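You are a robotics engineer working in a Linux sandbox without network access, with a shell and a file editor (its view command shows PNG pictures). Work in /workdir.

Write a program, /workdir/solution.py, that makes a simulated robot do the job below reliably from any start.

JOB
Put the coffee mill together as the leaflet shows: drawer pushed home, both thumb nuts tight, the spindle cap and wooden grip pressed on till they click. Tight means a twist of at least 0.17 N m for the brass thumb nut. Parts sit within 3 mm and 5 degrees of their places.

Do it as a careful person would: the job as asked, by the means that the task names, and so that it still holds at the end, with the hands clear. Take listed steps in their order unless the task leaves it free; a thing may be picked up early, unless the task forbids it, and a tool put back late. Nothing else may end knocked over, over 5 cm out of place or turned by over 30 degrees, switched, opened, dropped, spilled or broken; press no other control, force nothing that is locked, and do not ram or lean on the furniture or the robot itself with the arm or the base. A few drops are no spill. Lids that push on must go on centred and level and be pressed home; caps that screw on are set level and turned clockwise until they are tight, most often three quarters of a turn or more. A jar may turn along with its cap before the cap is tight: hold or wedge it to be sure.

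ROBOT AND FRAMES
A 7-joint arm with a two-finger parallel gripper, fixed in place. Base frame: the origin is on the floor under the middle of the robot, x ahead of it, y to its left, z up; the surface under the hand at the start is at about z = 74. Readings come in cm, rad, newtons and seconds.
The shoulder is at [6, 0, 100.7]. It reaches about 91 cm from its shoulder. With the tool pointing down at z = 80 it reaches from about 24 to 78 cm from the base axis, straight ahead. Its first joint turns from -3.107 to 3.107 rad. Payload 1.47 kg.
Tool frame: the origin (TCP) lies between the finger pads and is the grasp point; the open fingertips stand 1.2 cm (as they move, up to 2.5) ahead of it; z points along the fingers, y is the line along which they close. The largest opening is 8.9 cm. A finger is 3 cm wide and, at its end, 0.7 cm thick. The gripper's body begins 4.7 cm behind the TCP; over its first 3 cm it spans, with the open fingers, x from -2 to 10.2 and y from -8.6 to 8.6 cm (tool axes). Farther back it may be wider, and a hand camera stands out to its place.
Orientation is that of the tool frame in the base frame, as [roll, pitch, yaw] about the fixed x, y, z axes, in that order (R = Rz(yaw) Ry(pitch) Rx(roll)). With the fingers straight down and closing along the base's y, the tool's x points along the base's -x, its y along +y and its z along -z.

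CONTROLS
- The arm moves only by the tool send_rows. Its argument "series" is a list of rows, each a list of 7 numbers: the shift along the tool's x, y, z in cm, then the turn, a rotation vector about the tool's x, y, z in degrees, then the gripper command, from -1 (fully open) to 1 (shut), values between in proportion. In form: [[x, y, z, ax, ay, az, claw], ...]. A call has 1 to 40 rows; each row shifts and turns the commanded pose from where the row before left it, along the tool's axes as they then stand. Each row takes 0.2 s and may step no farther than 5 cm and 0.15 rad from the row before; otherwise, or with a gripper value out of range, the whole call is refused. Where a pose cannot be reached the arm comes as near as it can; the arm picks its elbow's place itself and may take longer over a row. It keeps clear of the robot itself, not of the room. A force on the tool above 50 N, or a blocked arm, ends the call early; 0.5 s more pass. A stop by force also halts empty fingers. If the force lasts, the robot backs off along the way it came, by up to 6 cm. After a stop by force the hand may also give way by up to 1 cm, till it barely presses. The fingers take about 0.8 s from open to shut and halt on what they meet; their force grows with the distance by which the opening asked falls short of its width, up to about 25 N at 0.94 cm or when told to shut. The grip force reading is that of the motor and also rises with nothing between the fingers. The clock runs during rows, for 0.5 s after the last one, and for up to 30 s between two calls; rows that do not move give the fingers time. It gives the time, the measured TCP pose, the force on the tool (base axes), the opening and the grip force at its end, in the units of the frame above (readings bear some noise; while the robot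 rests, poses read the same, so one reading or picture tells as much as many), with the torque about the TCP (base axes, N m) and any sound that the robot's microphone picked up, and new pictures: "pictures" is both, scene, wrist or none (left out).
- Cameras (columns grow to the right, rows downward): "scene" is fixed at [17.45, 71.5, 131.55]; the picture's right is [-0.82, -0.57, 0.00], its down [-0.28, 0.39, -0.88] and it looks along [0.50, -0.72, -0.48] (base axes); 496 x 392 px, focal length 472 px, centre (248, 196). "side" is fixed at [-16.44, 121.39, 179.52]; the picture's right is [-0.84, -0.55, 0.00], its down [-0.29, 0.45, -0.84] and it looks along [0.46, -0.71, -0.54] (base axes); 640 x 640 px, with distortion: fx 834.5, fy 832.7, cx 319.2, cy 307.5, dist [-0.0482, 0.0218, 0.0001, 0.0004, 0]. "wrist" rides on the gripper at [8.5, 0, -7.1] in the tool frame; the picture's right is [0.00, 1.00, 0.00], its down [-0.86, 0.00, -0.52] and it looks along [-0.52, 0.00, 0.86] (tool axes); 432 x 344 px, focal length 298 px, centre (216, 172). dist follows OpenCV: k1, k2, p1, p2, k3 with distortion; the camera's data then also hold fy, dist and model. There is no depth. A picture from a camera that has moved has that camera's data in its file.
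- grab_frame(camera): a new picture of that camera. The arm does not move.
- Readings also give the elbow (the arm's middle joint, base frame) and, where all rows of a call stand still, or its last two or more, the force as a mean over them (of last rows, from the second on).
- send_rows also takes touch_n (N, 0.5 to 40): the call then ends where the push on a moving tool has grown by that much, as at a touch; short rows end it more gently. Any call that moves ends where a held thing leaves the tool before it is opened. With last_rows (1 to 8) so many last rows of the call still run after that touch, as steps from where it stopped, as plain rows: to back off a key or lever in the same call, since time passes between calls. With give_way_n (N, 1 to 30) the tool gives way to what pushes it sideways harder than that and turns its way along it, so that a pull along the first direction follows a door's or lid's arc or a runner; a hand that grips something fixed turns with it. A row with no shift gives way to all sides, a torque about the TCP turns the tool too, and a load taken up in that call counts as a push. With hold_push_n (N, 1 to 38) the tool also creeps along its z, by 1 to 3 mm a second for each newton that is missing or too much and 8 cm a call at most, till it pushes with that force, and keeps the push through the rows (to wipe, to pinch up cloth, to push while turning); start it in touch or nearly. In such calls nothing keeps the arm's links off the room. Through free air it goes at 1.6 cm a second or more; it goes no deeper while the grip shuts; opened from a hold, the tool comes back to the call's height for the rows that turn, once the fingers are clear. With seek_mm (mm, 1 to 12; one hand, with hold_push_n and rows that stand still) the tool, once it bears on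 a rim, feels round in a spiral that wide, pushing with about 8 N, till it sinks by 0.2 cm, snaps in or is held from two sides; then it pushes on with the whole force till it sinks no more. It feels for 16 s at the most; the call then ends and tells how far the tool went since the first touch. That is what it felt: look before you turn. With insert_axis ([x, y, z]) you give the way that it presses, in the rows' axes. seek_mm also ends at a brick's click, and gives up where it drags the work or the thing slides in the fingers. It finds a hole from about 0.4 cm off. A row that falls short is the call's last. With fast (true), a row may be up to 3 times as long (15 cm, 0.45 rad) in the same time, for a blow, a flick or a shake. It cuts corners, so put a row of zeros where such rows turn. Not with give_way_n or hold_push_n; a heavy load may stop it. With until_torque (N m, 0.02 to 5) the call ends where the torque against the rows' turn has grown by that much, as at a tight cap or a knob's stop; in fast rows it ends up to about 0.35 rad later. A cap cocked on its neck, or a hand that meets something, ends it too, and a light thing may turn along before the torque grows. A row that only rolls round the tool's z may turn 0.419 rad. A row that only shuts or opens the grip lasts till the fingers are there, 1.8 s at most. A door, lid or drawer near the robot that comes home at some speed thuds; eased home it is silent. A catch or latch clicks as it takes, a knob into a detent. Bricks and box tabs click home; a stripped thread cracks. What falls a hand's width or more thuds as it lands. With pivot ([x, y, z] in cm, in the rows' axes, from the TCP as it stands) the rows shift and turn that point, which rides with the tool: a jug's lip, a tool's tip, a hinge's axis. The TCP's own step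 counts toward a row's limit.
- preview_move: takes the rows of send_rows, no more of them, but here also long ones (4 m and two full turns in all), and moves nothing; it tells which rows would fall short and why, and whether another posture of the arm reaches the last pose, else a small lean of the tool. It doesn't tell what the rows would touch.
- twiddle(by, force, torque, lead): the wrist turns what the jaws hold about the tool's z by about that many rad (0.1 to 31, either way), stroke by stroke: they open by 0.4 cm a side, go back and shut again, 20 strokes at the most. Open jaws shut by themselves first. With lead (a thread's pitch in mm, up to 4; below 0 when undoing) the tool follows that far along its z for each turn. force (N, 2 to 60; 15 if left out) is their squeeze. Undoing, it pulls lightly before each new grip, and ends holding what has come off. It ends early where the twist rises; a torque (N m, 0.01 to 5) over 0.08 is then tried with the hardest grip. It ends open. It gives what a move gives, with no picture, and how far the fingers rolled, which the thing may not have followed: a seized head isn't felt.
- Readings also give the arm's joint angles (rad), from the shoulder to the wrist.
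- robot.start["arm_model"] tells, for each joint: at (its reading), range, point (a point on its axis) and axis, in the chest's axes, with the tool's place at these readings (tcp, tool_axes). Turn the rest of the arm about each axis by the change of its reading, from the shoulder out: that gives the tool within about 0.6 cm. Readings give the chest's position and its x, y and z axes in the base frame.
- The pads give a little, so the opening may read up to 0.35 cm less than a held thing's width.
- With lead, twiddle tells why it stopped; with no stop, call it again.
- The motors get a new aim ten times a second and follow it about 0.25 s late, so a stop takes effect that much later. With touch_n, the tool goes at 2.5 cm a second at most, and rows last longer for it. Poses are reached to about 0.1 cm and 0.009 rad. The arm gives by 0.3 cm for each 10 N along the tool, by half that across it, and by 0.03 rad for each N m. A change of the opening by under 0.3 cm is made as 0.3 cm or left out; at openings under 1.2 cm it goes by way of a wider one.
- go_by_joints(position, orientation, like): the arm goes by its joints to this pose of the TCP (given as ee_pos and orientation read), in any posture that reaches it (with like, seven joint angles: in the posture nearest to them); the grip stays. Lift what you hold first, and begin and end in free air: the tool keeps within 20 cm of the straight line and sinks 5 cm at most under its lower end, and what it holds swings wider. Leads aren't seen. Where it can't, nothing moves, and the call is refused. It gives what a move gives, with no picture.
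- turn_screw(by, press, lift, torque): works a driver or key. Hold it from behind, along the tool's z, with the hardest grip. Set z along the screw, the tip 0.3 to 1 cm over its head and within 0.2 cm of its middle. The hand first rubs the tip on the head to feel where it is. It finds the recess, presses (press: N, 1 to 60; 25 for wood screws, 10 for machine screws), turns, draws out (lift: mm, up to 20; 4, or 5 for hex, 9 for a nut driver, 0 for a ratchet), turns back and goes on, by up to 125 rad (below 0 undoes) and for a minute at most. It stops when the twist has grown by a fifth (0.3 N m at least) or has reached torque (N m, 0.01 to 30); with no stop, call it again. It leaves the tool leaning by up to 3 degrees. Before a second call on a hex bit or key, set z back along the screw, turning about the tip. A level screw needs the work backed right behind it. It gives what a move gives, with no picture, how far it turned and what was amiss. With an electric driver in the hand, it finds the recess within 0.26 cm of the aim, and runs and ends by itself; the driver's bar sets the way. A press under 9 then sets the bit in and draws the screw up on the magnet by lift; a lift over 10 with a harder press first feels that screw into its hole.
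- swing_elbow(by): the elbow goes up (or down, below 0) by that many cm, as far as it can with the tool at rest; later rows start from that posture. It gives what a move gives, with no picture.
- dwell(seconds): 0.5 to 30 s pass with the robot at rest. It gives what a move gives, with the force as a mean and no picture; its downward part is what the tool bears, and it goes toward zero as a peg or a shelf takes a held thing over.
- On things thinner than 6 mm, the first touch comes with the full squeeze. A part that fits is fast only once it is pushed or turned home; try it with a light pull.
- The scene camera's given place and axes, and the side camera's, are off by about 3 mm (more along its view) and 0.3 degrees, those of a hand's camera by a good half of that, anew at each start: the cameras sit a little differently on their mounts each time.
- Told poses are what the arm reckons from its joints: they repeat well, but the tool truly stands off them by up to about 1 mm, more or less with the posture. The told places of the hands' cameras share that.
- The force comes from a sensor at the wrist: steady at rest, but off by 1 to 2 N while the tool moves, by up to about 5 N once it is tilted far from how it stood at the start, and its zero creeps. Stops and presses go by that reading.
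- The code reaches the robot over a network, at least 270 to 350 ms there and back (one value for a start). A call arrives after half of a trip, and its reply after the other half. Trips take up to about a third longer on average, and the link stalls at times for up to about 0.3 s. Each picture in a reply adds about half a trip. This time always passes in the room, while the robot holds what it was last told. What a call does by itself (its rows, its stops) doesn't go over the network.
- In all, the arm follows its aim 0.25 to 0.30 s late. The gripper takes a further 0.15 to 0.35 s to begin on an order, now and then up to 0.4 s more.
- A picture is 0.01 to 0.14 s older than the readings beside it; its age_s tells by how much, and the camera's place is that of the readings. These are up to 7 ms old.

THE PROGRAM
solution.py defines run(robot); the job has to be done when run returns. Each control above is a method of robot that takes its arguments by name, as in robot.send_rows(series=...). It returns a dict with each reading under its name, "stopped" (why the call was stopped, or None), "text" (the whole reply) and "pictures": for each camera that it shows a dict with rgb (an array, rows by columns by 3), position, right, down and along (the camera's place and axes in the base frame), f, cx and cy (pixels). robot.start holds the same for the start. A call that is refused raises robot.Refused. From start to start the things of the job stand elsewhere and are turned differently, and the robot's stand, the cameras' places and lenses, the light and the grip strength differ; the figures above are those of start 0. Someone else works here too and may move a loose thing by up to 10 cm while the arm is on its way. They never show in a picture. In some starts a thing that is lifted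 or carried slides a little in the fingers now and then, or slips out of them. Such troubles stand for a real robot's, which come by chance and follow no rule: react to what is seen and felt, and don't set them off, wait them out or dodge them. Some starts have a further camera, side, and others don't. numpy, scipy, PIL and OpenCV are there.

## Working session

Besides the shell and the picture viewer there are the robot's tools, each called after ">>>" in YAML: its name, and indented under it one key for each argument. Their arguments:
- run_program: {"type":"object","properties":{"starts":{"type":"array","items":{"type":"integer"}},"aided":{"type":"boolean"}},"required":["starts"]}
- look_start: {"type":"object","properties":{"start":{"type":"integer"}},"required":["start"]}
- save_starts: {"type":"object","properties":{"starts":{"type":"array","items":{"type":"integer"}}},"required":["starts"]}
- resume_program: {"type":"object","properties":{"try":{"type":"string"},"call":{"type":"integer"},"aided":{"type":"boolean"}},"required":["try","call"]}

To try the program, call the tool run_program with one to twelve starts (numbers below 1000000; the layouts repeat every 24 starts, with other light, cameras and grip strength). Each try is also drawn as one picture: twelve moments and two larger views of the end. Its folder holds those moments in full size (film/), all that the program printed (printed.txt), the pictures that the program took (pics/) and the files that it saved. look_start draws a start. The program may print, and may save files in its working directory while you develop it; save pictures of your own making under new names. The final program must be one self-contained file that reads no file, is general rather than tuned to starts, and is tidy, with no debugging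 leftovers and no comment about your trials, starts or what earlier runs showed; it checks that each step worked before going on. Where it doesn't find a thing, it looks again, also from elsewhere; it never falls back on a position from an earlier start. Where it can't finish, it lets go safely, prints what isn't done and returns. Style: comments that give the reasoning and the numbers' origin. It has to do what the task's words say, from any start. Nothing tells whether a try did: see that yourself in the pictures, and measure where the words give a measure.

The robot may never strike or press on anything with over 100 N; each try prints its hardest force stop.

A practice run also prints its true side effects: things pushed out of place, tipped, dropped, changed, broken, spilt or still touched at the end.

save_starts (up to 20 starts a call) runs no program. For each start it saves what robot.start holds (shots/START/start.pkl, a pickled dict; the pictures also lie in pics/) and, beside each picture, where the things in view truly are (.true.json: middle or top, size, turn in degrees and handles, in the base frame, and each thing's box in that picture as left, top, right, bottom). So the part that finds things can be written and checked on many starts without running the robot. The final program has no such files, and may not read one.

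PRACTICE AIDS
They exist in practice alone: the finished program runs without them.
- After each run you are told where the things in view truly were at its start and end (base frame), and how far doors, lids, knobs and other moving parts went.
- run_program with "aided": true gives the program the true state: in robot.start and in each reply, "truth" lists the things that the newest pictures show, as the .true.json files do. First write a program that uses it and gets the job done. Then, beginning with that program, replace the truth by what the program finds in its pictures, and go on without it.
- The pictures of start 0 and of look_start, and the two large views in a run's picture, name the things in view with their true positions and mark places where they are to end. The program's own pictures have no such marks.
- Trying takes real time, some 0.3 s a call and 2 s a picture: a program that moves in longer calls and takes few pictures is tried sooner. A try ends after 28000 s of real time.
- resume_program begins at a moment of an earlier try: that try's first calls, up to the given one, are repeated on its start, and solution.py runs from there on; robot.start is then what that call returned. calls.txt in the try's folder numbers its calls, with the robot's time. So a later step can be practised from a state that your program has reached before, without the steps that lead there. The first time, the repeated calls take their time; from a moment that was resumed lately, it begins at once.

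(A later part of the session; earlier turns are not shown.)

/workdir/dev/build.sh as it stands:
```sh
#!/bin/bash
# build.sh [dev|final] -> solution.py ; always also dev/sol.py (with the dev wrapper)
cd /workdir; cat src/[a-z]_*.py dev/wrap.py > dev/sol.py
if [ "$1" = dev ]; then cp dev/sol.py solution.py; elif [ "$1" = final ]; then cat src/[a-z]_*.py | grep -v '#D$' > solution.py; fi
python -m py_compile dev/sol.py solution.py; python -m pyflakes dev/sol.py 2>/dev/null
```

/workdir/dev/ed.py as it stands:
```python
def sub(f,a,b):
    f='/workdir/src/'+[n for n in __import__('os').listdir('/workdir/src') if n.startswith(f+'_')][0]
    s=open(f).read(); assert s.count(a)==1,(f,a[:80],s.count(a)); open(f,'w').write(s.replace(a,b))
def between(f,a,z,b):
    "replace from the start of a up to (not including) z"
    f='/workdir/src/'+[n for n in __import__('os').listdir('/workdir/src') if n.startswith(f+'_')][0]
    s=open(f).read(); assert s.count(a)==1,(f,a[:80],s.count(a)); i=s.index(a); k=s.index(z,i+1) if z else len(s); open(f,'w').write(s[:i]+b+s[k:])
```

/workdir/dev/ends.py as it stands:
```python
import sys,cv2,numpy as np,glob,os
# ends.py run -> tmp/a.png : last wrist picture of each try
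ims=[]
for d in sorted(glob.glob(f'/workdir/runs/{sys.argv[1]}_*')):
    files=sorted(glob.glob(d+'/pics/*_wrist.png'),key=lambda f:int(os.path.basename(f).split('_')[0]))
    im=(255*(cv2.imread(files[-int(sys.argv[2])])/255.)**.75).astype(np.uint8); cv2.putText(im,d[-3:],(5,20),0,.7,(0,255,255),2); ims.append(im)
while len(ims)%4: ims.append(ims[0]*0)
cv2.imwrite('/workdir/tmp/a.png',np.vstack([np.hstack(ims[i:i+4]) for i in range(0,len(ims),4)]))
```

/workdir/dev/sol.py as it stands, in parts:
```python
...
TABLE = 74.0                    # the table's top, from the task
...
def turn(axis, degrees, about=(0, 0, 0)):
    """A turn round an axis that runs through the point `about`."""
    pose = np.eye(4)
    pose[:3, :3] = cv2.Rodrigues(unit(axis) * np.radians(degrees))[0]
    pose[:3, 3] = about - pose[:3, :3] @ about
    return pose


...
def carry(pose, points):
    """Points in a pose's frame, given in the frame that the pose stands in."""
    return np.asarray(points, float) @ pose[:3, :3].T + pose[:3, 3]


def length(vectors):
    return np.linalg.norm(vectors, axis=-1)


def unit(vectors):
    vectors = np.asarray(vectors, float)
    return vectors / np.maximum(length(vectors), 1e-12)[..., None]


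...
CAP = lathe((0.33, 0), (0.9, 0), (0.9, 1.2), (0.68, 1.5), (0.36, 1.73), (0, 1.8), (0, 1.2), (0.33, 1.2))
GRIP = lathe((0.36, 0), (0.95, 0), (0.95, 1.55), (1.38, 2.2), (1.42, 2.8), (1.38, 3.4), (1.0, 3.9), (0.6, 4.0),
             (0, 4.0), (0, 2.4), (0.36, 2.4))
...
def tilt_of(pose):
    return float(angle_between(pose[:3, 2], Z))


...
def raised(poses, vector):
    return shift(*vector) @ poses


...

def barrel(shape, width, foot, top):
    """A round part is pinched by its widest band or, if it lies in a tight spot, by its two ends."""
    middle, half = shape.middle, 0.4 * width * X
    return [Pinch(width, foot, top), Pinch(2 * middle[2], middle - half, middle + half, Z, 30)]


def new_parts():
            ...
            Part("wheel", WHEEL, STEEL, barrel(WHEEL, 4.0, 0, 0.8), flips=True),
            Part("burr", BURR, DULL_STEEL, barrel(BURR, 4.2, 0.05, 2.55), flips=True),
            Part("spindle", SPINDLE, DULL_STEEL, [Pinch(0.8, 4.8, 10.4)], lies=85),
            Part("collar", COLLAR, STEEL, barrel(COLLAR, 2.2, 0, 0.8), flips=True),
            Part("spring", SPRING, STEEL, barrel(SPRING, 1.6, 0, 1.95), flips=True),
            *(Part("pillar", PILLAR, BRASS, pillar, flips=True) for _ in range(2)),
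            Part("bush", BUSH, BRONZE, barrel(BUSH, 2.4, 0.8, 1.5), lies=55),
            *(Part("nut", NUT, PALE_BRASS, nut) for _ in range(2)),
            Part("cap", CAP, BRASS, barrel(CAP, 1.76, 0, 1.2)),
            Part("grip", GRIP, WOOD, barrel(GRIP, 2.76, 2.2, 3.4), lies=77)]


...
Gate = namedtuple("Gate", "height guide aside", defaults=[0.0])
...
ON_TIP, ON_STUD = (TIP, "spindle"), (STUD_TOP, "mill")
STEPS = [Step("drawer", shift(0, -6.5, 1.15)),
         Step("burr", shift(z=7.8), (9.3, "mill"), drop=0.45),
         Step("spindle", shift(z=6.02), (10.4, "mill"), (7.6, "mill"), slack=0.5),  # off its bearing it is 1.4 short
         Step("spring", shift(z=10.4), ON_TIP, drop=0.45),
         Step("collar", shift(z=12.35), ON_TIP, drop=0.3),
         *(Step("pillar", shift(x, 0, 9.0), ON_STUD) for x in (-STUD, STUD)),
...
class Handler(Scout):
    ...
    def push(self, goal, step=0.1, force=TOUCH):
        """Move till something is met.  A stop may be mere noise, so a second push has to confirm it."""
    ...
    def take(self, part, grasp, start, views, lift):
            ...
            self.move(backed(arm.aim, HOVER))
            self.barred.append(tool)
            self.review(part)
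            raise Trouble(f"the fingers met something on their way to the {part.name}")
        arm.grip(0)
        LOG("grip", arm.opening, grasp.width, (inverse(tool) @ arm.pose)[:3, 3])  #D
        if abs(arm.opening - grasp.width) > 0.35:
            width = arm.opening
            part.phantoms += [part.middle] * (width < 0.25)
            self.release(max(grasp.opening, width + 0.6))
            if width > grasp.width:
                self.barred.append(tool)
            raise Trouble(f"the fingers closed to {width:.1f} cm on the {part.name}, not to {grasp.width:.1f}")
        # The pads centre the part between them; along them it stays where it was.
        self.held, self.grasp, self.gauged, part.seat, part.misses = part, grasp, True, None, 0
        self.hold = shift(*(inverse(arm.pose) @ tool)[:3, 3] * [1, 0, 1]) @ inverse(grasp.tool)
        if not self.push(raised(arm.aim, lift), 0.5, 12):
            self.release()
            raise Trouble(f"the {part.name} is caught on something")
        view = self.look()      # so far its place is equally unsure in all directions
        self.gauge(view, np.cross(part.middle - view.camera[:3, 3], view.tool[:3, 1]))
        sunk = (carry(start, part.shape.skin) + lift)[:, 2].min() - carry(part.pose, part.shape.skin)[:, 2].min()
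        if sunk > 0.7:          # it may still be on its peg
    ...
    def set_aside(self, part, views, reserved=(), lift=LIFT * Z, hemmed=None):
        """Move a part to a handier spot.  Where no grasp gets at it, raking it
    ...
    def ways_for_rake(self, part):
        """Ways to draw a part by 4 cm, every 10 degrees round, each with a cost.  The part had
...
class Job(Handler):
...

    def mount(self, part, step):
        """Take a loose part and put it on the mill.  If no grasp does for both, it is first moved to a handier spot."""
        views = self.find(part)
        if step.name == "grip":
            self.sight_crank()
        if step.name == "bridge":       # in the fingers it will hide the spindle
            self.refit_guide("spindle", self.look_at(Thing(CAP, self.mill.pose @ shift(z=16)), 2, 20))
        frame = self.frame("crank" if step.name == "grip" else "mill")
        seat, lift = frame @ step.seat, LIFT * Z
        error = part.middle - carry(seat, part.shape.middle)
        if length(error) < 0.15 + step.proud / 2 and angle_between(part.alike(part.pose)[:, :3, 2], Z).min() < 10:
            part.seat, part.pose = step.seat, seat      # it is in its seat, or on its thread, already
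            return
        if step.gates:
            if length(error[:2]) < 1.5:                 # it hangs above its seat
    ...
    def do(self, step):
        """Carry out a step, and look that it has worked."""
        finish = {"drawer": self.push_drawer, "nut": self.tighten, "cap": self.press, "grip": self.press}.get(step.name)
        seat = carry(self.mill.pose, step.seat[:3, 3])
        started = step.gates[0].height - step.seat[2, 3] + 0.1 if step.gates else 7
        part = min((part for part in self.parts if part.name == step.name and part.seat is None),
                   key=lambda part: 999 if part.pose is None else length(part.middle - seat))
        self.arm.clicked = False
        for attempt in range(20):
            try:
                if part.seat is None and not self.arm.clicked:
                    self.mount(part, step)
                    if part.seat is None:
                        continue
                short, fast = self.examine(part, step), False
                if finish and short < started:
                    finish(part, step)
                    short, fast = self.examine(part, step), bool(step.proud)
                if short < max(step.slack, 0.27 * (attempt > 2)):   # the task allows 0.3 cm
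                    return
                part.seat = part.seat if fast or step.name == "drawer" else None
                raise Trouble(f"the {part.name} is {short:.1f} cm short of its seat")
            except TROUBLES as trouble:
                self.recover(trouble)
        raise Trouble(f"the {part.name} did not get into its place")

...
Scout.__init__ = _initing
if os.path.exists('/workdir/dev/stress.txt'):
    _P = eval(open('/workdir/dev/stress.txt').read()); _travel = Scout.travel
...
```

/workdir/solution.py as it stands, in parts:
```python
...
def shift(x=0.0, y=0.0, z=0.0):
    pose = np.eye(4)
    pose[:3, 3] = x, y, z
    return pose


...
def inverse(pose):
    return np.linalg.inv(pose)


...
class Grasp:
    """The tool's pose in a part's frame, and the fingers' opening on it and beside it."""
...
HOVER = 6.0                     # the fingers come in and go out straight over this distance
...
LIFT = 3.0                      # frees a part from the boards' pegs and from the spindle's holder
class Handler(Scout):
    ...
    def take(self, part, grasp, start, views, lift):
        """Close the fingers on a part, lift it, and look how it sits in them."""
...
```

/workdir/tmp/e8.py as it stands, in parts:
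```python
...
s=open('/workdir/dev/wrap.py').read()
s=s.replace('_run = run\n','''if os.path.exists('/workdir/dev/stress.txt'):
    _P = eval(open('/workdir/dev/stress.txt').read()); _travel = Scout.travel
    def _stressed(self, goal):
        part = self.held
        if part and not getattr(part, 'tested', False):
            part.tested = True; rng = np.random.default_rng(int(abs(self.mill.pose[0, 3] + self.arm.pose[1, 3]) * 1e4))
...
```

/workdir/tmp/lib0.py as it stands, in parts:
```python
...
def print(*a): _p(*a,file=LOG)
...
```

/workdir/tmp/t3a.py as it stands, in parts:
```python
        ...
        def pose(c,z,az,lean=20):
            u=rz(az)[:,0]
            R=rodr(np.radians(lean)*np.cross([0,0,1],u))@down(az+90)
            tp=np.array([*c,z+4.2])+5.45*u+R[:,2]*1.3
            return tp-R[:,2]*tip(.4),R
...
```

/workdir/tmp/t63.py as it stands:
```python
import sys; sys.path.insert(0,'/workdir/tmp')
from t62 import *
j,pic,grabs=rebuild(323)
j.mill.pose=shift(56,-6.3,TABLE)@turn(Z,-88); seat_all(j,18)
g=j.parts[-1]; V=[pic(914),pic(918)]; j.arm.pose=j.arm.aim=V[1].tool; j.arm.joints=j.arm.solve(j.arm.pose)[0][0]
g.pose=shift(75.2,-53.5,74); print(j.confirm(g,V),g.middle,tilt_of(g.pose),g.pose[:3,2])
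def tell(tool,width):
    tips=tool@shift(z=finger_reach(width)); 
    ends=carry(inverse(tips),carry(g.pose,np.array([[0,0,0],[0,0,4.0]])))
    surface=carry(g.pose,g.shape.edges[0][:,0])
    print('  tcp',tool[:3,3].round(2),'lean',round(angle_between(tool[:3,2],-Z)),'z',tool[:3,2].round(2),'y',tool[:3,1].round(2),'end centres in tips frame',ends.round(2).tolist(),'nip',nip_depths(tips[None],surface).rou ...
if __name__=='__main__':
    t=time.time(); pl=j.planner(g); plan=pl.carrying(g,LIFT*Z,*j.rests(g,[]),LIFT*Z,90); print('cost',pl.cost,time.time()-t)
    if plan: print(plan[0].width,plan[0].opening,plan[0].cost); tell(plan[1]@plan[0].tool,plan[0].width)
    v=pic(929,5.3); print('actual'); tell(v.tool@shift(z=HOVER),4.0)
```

```bash
cd /workdir; export OMP_NUM_THREADS=1 OPENBLAS_NUM_THREADS=1; cat > tmp/e72.py <<'E'
import sys; sys.path.insert(0,'/workdir/dev')
from ed import *
sub('g','''def barrel(shape, width, foot, top):
    """A round part is pinched by its widest band or, if it lies in a tight spot, by its two ends."""
    middle, half = shape.middle, 0.4 * width * X
''','''def barrel(shape, width, foot, top, domed=False):
    """A round part is pinched by its widest band or, if it lies in a tight spot, by
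    its two ends.  A domed end has to be met at its middle, or it is squeezed out."""
    middle, half = shape.middle, (0.05 if domed else 0.4 * width) * X
''')
sub('g','barrel(CAP, 1.76, 0, 1.2))','barrel(CAP, 1.76, 0, 1.2, domed=True))')
sub('g','barrel(GRIP, 2.76, 2.2, 3.4), lies=77)','barrel(GRIP, 2.76, 2.2, 3.4, domed=True), lies=77)')
sub('i','''            part.phantoms += [part.middle] * (width < 0.25)
''','''            part.phantoms += [part.middle] * (width < 0.25)
            rolls = not part.spins and 45 < tilt_of(start) < 135
            if width > 0.25 and rolls and length((part.middle - arm.shoulder)[:2]) > 76:
                ways, costs = self.ways_for_rake(part)      # let go out here, it could roll out of reach
                self.push(raised(arm.aim, ways[costs.argmin()]), 0.3, 8)
                part.pose = raised(part.pose, arm.pose[:3, 3] - tool[:3, 3])
''')
sub('j','''    def mount(self, part, step):
''','''    def mount(self, part, step, again):
''')
sub('j','''        if step.name == "bridge":       # in the fingers it will hide the spindle
''','''        # In the fingers, a wide part hides the spindle's end; after a miss, its place is in doubt anyway.
        if step.name in ("bridge", "wheel") or again and Gate(*ON_TIP) in step.gates:
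''')
sub('j','''                    self.mount(part, step)
''','''                    self.mount(part, step, attempt > 0)
''')
E
python tmp/e72.py; bash dev/build.sh; cat > tmp/t64.py <<'E'
import sys; sys.path.insert(0,'/workdir/tmp')
from t63 import *
class Stop(Exception): pass
def hover(tool,opening,d=6): print('  opening',opening); tell(tool,4.0); raise Stop
j.hover=hover
base=g.pose.copy(); ax=unit(np.cross(Z,base[:3,2])); mid=g.middle.copy()
for name,tilt,off in (('far',74,0),('far',90,0),('raked',90,4.3),('raked',74,4.3)):
    g.pose=raised(turn(ax,tilt-tilt_of(base),mid)@base,off*unit((j.arm.shoulder-mid)*[1,1,0])); g.pose=raised(g.pose,(TABLE-carry(g.pose,g.shape.skin)[:,2].min())*Z); g.rakes=0
    print(name,round(tilt_of(g.pose)),g.middle.round(1)); t=time.time()
    try: j.set_aside(g,V)
    except Stop: pass
    except Trouble as e: print('  ',e)
    print('  cpu',round(time.time()-t))
print([s.name for s in STEPS if Gate(*ON_TIP) in s.gates])
E
python tmp/t64.py 2>&1 | cut -c1-230
```

```text
   0.0 #0 confirm grip [0.2, 0.0, 0.61] [ 75.21 -53.4   75.28] 82
0.6073503699758243 [ 75.21 -53.4   75.28] 81.66475936661864 [-0.87 -0.46  0.14]
far 74 [ 75.2 -53.4  75.4]
   0.0 #0 rake grip [inf, 1.6, 1.3, -3.6, -4.1]
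   0.0 #0 rake 8.89 [ 74.72 -53.02  76.95] 60 [-3.54  1.86  0.  ] [[-0.66  1.52  0.    0.69 -0.   -0.12  0.  ]]
  opening 8.89
  tcp [ 74.72 -53.02  76.95] lean 60 z [ 0.69 -0.53 -0.5 ] y [-0.61 -0.79  0.  ] end centres in tips frame [[-1.08, -1.75, -0.14], [-0.92, 1.75, -2.06]] nip [0.87]
  cpu 14
far 90 [ 75.2 -53.4  75.4]
   0.0 #0 rake grip [inf, 1.0, 7.1, -5.0, -6.9]
   0.0 #0 rake 8.89 [ 73.75 -52.4   77.05] 50 [-3.17  2.44  0.  ] [[-0.65  1.42  0.    0.66 -0.89  0.35  1.1 ]]
  opening 8.89
  tcp [ 73.75 -52.4   77.05] lean 50 z [ 0.41 -0.65 -0.64] y [-0.84 -0.53  0.  ] end centres in tips frame [[-0.11, -2.7, 0.01], [-0.3, 1.29, -0.22]] nip [0.85]
  cpu 16
raked 90 [ 71.8 -50.8  75.4]
  opening 3.5599999999999996
  tcp [ 69.69 -50.91  77.58] lean 49 z [ 0.75  0.1  -0.66] y [ 0.43 -0.82  0.38] end centres in tips frame [[1.13, -0.0, 2.03], [-1.7, -0.0, -0.8]] nip [0.47]
  cpu 3
raked 74 [ 71.8 -50.8  75.4]
  opening 5.5
  tcp [ 71.91 -49.66  77.57] lean 54 z [ 0.22 -0.78 -0.59] y [-0.85 -0.45  0.28] end centres in tips frame [[-1.18, -2.0, -0.3], [-1.18, 2.0, -0.3]] nip [0.9]
  cpu 9
['spring', 'collar', 'bridge', 'bush', 'wheel', 'washer', 'crank', 'cap']
peak MB 285
```

```bash
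cd /workdir; export OMP_NUM_THREADS=1 OPENBLAS_NUM_THREADS=1; cat > tmp/t65.py <<'E'
import sys; sys.path.insert(0,'/workdir/tmp')
from t63 import *
tool=pic(929,5.3).tool@shift(z=HOVER)
def push(goal,*a,**k): print('push',(goal[:3,3]-j.arm.aim[:3,3]).round(2),a); j.arm.aim=j.arm.pose=goal; return True
def grip(o): j.arm.opening=max(o,1.9); print('grip',o)
j.hover=lambda *a:None; j.look=lambda:pic(929,5.3); j.push=push; j.move=push; j.arm.grip=grip
m=g.middle.copy()
try: j.take(g,Grasp(inverse(g.pose)@tool,4.0,5.5),g.pose,V,LIFT*Z)
except Trouble as e: print(e,(g.middle-m).round(2))
E
python tmp/t65.py 2>&1 | cut -c1-160; bash dev/build.sh final; awk 'length>120' solution.py; python tmp/unused.py | grep -v shadows; grep -c -E "LOG|SHOW|pickle" solution.py; diff runs/056_start323/solution.py solution.py
```

```text
   0.0 #0 confirm grip [0.2, 0.0, 0.61] [ 75.21 -53.4   75.28] 82
0.6073503699758243 [ 75.21 -53.4   75.28] 81.66475936661864 [-0.87 -0.46  0.14]
   0.0 #0 take grip 0.64 0.53 True [ 0.01 -0.01 -0.07]
push [ 0.92 -1.55 -2.54] (0.5,)
push [ 0.38 -0.65 -0.93] (0.2,)
grip 0
   0.0 #0 grip 1.9 4.0 [ 0.  0. -0.]
push [-3.81  1.21  0.  ] (0.3, 8)
grip 5.5
push [-0.48  0.82  1.17] ()
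push [-1.43  2.45  3.5 ] ()
the fingers closed to 1.9 cm on the grip, not to 4.0 [-3.8   1.2  -0.07]
peak MB 110
unused run
press unread {'step'}
[]
undefined in_line {'sight', 'spread', 'middle'}
undefined settle {'things', 'views', 'hopes'}
0
1429,1431c1429,1432
< def barrel(shape, width, foot, top):
<     """A round part is pinched by its widest band or, if it lies in a tight spot, by its two ends."""
<     middle, half = shape.middle, 0.4 * width * X
---
> def barrel(shape, width, foot, top, domed=False):
>     """A round part is pinched by its widest band or, if it lies in a tight spot, by
>     its two ends.  A domed end has to be met at its middle, or it is squeezed out."""
>     middle, half = shape.middle, (0.05 if domed else 0.4 * width) * X
1479,1480c1480,1481
<             Part("cap", CAP, BRASS, barrel(CAP, 1.76, 0, 1.2)),
<             Part("grip", GRIP, WOOD, barrel(GRIP, 2.76, 2.2, 3.4), lies=77)]
---
>             Part("cap", CAP, BRASS, barrel(CAP, 1.76, 0, 1.2, domed=True)),
>             Part("grip", GRIP, WOOD, barrel(GRIP, 2.76, 2.2, 3.4, domed=True), lies=77)]
1850a1852,1856
>             rolls = not part.spins and 45 < tilt_of(start) < 135
>             if width > 0.25 and rolls and length((part.middle - arm.shoulder)[:2]) > 76:
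>                 ways, costs = self.ways_for_rake(part)      # let go out here, it could roll out of reach
>                 self.push(raised(arm.aim, ways[costs.argmin()]), 0.3, 8)
>                 part.pose = raised(part.pose, arm.pose[:3, 3] - tool[:3, 3])
2465c2471
<     def mount(self, part, step):
---
>     def mount(self, part, step, again):
2470c2476,2477
<         if step.name == "bridge":       # in the fingers it will hide the spindle
---
>         # In the fingers, a wide part hides the spindle's end; after a miss, its place is in doubt anyway.
>         if step.name in ("bridge", "wheel") or again and Gate(*ON_TIP) in step.gates:
2520c2527
<                     self.mount(part, step)
---
>                     self.mount(part, step, attempt > 0)
```

>>> run_program:
  starts: [335,337,347,352]

```text
start 335: the program ran to its end; ended at 2064 s after 1078 calls; force stops 0; side effects: none; picture: runs/058_start335/film.png
truly, at the start (base frame, cm): coffee mill middle [65.2, 4.0, 81.9], turned 16.0 degrees; ring burr middle [75.4, 18.8, 76.1], turned 132.0 degrees; mill spindle middle [69.5, 20.5, 81.4], turned -90.0 degrees; coil spring middle [70.5, 29.4, 75.8], turned 166.0 degrees; spring collar middle [63.0, 24.5, 75.8], turned -90.0 degrees; bean hopper middle [71.3, 46.3, 76.6], turned 72.0 degrees; brass pillar middle [81.3, 34.3, 76.3], turned -136.0 degrees; hopper lid middle [73.7, -15.1, 75.9], turned -87.0 degrees; brass pillar middle [69.0, 24.5, 77.1], turned 131.0 degrees; hopper lid middle [64.0, -13.5, 75.9], turned -111.0 degrees; iron bridge middle [51.0, 31.0, 76.0], turned -90.0 degrees; bearing bush middle [59.9, 31.7, 75.5], turned 154.0 degrees; setting wheel middle [56.5, 23.0, 75.8], turned -90.0 degrees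; fibre washer middle [50.5, -14.2, 75.7], turned -87.0 degrees; crank handle middle [56.4, -18.2, 76.4], turned -90.0 degrees; mill drawer middle [65.6, -36.3, 77.2], turned 96.0 degrees
truly, at the end (base frame, cm): coffee mill middle [55.7, 4.1, 81.9], turned -88.0 degrees; ring burr middle [55.9, 4.2, 83.1], turned 122.0 degrees; mill spindle middle [55.9, 4.1, 86.7], turned -89.0 degrees; coil spring middle [56.0, 4.1, 85.4], turned 159.0 degrees; spring collar middle [55.9, 4.1, 86.8], turned -99.0 degrees; bean hopper middle [56.0, 4.2, 85.5], turned 67.0 degrees; brass pillar middle [56.1, -2.7, 85.3], turned 40.0 degrees; hopper lid middle [52.6, 4.1, 88.4], turned 91.0 degrees; brass pillar middle [55.6, 10.8, 85.3], turned 148.0 degrees; hopper lid middle [59.2, 4.4, 88.4], turned -89.0 degrees; iron bridge middle [55.9, 4.2, 88.1], turned -89.0 degrees; bearing bush middle [55.9, 4.1, 88.5], turned 145.0 degrees; setting wheel middle [55.9, 4.1, 89.7], turned -123.0 degrees; fibre washer middle [55.9, 4.1, 90.3], turned -69.0 degrees; crank handle middle [56.0, -0.1, 91.9], turned -89.0 degrees; mill drawer middle [53.6, 4.0, 77.6], turned -88.0 degrees
Trying again: the fingers did not get into the mill's well
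The mill is put together.

start 337: the program ran to its end; ended at 4922 s after 2725 calls; force stops 0; side effects: mill cap on the floor; picture: runs/058_start337/film.png
truly, at the start (base frame, cm): coffee mill middle [67.5, -3.1, 81.9], turned 87.0 degrees; ring burr middle [71.9, 21.6, 76.1], turned 140.0 degrees; mill spindle middle [69.5, 15.5, 81.4], turned -90.0 degrees; coil spring middle [70.6, 9.8, 75.0], turned 24.0 degrees; spring collar middle [63.0, 19.5, 75.8], turned -90.0 degrees; bean hopper middle [71.5, 41.1, 76.6], turned -82.0 degrees; brass pillar middle [70.0, 28.4, 77.1], turned 61.0 degrees; hopper lid middle [75.1, -21.2, 75.9], turned -90.0 degrees; brass pillar middle [62.5, 8.8, 76.3], turned -126.0 degrees; hopper lid middle [67.3, -21.2, 75.9], turned -90.0 degrees; iron bridge middle [51.0, 26.0, 76.0], turned -90.0 degrees; bearing bush middle [59.8, 44.0, 74.7], turned 110.0 degrees; setting wheel middle [56.5, 18.0, 75.8], turned -90.0 degrees; fibre washer middle [52.0, -19.0, 75.7], turned -90.0 degrees; crank handle middle [58.5, -21.0, 76.4], turned -90.0 degrees; mill drawer middle [68.7, -42.9, 77.0], turned -2.0 degrees
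truly, at the end (base frame, cm): coffee mill middle [55.7, -1.3, 81.9], turned -85.0 degrees; ring burr middle [55.9, -1.3, 83.1], turned 92.0 degrees; mill spindle middle [55.9, -1.3, 86.7], turned -145.0 degrees; spring collar middle [55.9, -1.3, 86.8], turned -139.0 degrees; bean hopper middle [55.9, -1.3, 85.5], turned -97.0 degrees; brass pillar middle [56.6, -8.1, 85.3], turned 18.0 degrees; hopper lid middle [52.6, -1.7, 88.4], turned 96.0 degrees; brass pillar middle [55.2, 5.5, 85.3], turned -177.0 degrees; hopper lid middle [59.2, -0.9, 88.4], turned -84.0 degrees; iron bridge middle [55.9, -1.2, 88.1], turned 96.0 degrees; bearing bush middle [55.9, -1.2, 88.5], turned 84.0 degrees; setting wheel middle [55.9, -1.2, 89.7], turned -103.0 degrees; fibre washer middle [55.9, -1.2, 90.3], turned -73.0 degrees; crank handle middle [56.2, -5.4, 91.9], turned -85.0 degrees; mill drawer middle [53.6, -1.5, 77.6], turned -84.0 degrees; brass thumb nut middle [55.3, 5.5, 89.2], turned 86.0 degrees
Trying again: the cap slipped out of the fingers
Trying again: the cap slipped out of the fingers
Trying again: the cap slipped out of the fingers
A search for the cap was given up: go_by_joints was refused: it found no way there; nothing moved
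Trying again: the cap slipped out of the fingers
Trying again: the cap is nowhere to be seen
Trying again: the cap slipped out of the fingers
Trying again: the cap is nowhere to be seen
Trying again: the cap is nowhere to be seen
Trying again: the cap slipped out of the fingers
Trying again: the cap is nowhere to be seen
Trying again: the fingers met something on their way to the cap
Trying again: the cap slipped out of the fingers
Trying again: the mill is not where it was
Trying again: the cap is nowhere to be seen
Trying again: the cap is nowhere to be seen
Trying again: the fingers closed to 0.0 cm on the cap, not to 1.8
Trying again: the cap is no longer where it was seen
Stopped: the cap did not get into its place.  Not done: cap, grip

start 347: the program ran to its end; ended at 3786 s after 1995 calls; force stops 0; side effects: none; picture: runs/058_start347/film.png
truly, at the start (base frame, cm): coffee mill middle [72.9, -3.9, 81.9], turned 5.0 degrees; ring burr middle [75.7, 9.2, 76.1], turned 96.0 degrees; mill spindle middle [69.5, 10.5, 81.4], turned -90.0 degrees; coil spring middle [62.8, 38.7, 75.0], turned -161.0 degrees; spring collar middle [63.0, 14.5, 75.8], turned -90.0 degrees; bean hopper middle [78.3, 27.8, 76.9], turned 89.0 degrees; brass pillar middle [76.3, 16.9, 77.1], turned 161.0 degrees; hopper lid middle [75.1, -26.2, 75.9], turned -90.0 degrees; brass pillar middle [71.5, 15.5, 77.1], turned 82.0 degrees; hopper lid middle [65.6, -26.0, 75.9], turned -74.0 degrees; iron bridge middle [51.0, 21.0, 76.0], turned -90.0 degrees; bearing bush middle [47.2, 32.2, 75.0], turned -68.0 degrees; setting wheel middle [56.5, 13.0, 75.8], turned -90.0 degrees; fibre washer middle [52.0, -24.0, 75.7], turned -90.0 degrees; crank handle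 middle [58.5, -26.0, 76.4], turned -90.0 degrees; mill drawer middle [63.2, -38.7, 77.2], turned -89.0 degrees
truly, at the end (base frame, cm): coffee mill middle [55.9, -6.1, 81.9], turned -90.0 degrees; ring burr middle [56.2, -6.1, 83.1], turned 34.0 degrees; mill spindle middle [56.1, -6.1, 86.7], turned -90.0 degrees; coil spring middle [56.2, -6.1, 85.4], turned 111.0 degrees; spring collar middle [56.1, -6.2, 86.8], turned -117.0 degrees; bean hopper middle [56.1, -6.1, 85.5], turned 73.0 degrees; brass pillar middle [56.2, -13.0, 85.3], turned 29.0 degrees; hopper lid middle [52.9, -6.1, 88.4], turned 90.0 degrees; brass pillar middle [56.2, 0.7, 85.3], turned 96.0 degrees; hopper lid middle [59.5, -6.0, 88.4], turned -90.0 degrees; iron bridge middle [56.1, -6.0, 88.1], turned 90.0 degrees; bearing bush middle [56.1, -6.1, 88.5], turned -56.0 degrees; setting wheel middle [56.1, -6.1, 89.7], turned -99.0 degrees; fibre washer middle [56.1, -6.1, 90.3], turned -77.0 degrees; crank handle middle [56.1, -10.3, 91.9], turned -90.0 degrees; mill drawer middle [53.7, -6.1, 77.6], turned -90.0 degrees
Trying again: the cap slipped out of the fingers
Trying again: the cap does not go into its place
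Trying again: the cap does not go into its place
Trying again: the cap does not go into its place
Trying again: the cap does not go into its place
Trying again: the cap does not go into its place
Trying again: the cap slipped out of the fingers
A search for the cap was given up: go_by_joints was refused: it found no way there; nothing moved
The mill is put together.

start 352: the program ran to its end; ended at 1905 s after 1035 calls; force stops 0; side effects: none; picture: runs/058_start352/film.png
truly, at the start (base frame, cm): coffee mill middle [67.5, 4.0, 81.9], turned -90.0 degrees; ring burr middle [80.1, 34.0, 75.8], turned -5.0 degrees; mill spindle middle [69.5, 20.5, 81.4], turned -90.0 degrees; coil spring middle [69.7, 14.9, 75.0], turned -176.0 degrees; spring collar middle [63.0, 24.5, 75.8], turned -90.0 degrees; bean hopper middle [70.4, 37.7, 76.9], turned 90.0 degrees; brass pillar middle [66.2, 51.0, 76.3], turned -14.0 degrees; hopper lid middle [75.1, -16.2, 75.9], turned -90.0 degrees; brass pillar middle [71.1, 47.4, 76.3], turned 87.0 degrees; hopper lid middle [67.3, -16.2, 75.9], turned -90.0 degrees; iron bridge middle [51.0, 31.0, 76.0], turned -90.0 degrees; bearing bush middle [48.1, 49.5, 74.7], turned 179.0 degrees; setting wheel middle [56.5, 23.0, 75.8], turned -90.0 degrees; fibre washer middle [52.0, -14.0, 75.7], turned -90.0 degrees; crank handle middle [59.4, -13.0, 76.4], turned -54.0 degrees; mill drawer middle [66.2, -33.5, 77.2], turned -41.0 degrees
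truly, at the end (base frame, cm): coffee mill middle [55.7, 4.1, 81.9], turned -89.0 degrees; ring burr middle [55.9, 4.1, 83.1], turned -21.0 degrees; mill spindle middle [55.9, 4.1, 86.6], turned -90.0 degrees; spring collar middle [55.9, 4.1, 86.8], turned -72.0 degrees; bean hopper middle [55.9, 4.2, 85.5], turned 114.0 degrees; brass pillar middle [55.8, -2.7, 85.3], turned 144.0 degrees; hopper lid middle [52.6, 4.2, 88.4], turned 91.0 degrees; brass pillar middle [55.8, 10.9, 85.3], turned -99.0 degrees; hopper lid middle [59.2, 4.2, 88.4], turned -89.0 degrees; iron bridge middle [55.9, 4.2, 88.1], turned -89.0 degrees; bearing bush middle [55.9, 4.1, 88.5], turned 132.0 degrees; setting wheel middle [55.9, 4.2, 89.7], turned -119.0 degrees; fibre washer middle [55.9, 4.2, 90.3], turned -82.0 degrees; crank handle middle [55.9, 0.0, 91.9], turned -90.0 degrees; mill drawer middle [53.5, 4.0, 77.6], turned -89.0 degrees; brass thumb nut middle [55.8, 10.9, 89.2], turned -24.0 degrees
The mill is put together.
```

```bash
cd /workdir; cp -r src src_058; cp runs/056_start323/solution.py solution.py; python -m py_compile solution.py; cmp solution.py runs/056_start334/solution.py && echo restored; export OMP_NUM_THREADS=1 OPENBLAS_NUM_THREADS=1; python dev/ends.py 058 1
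```

```text
restored
```

View /workdir/tmp/a.png

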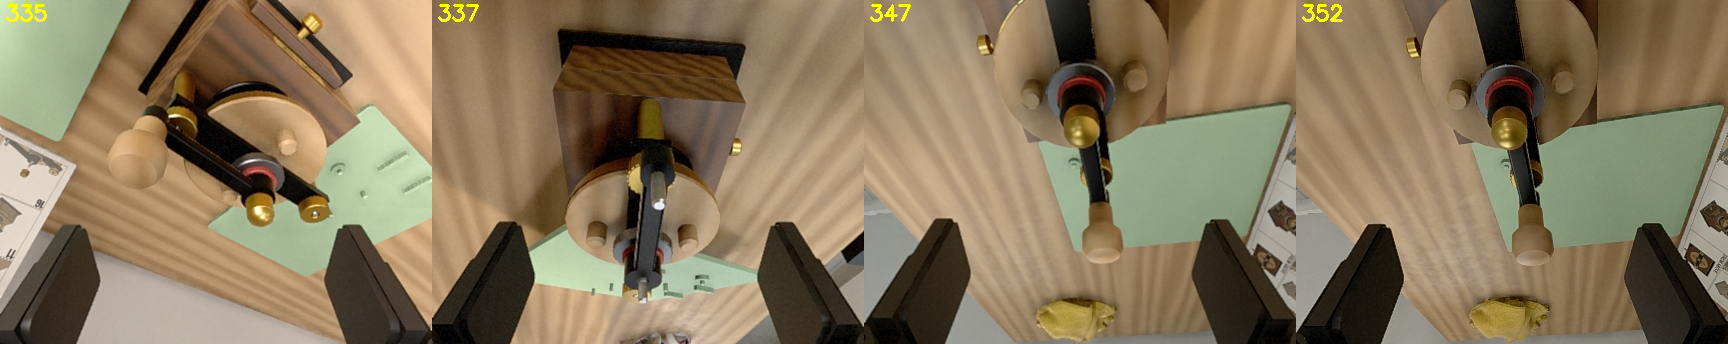

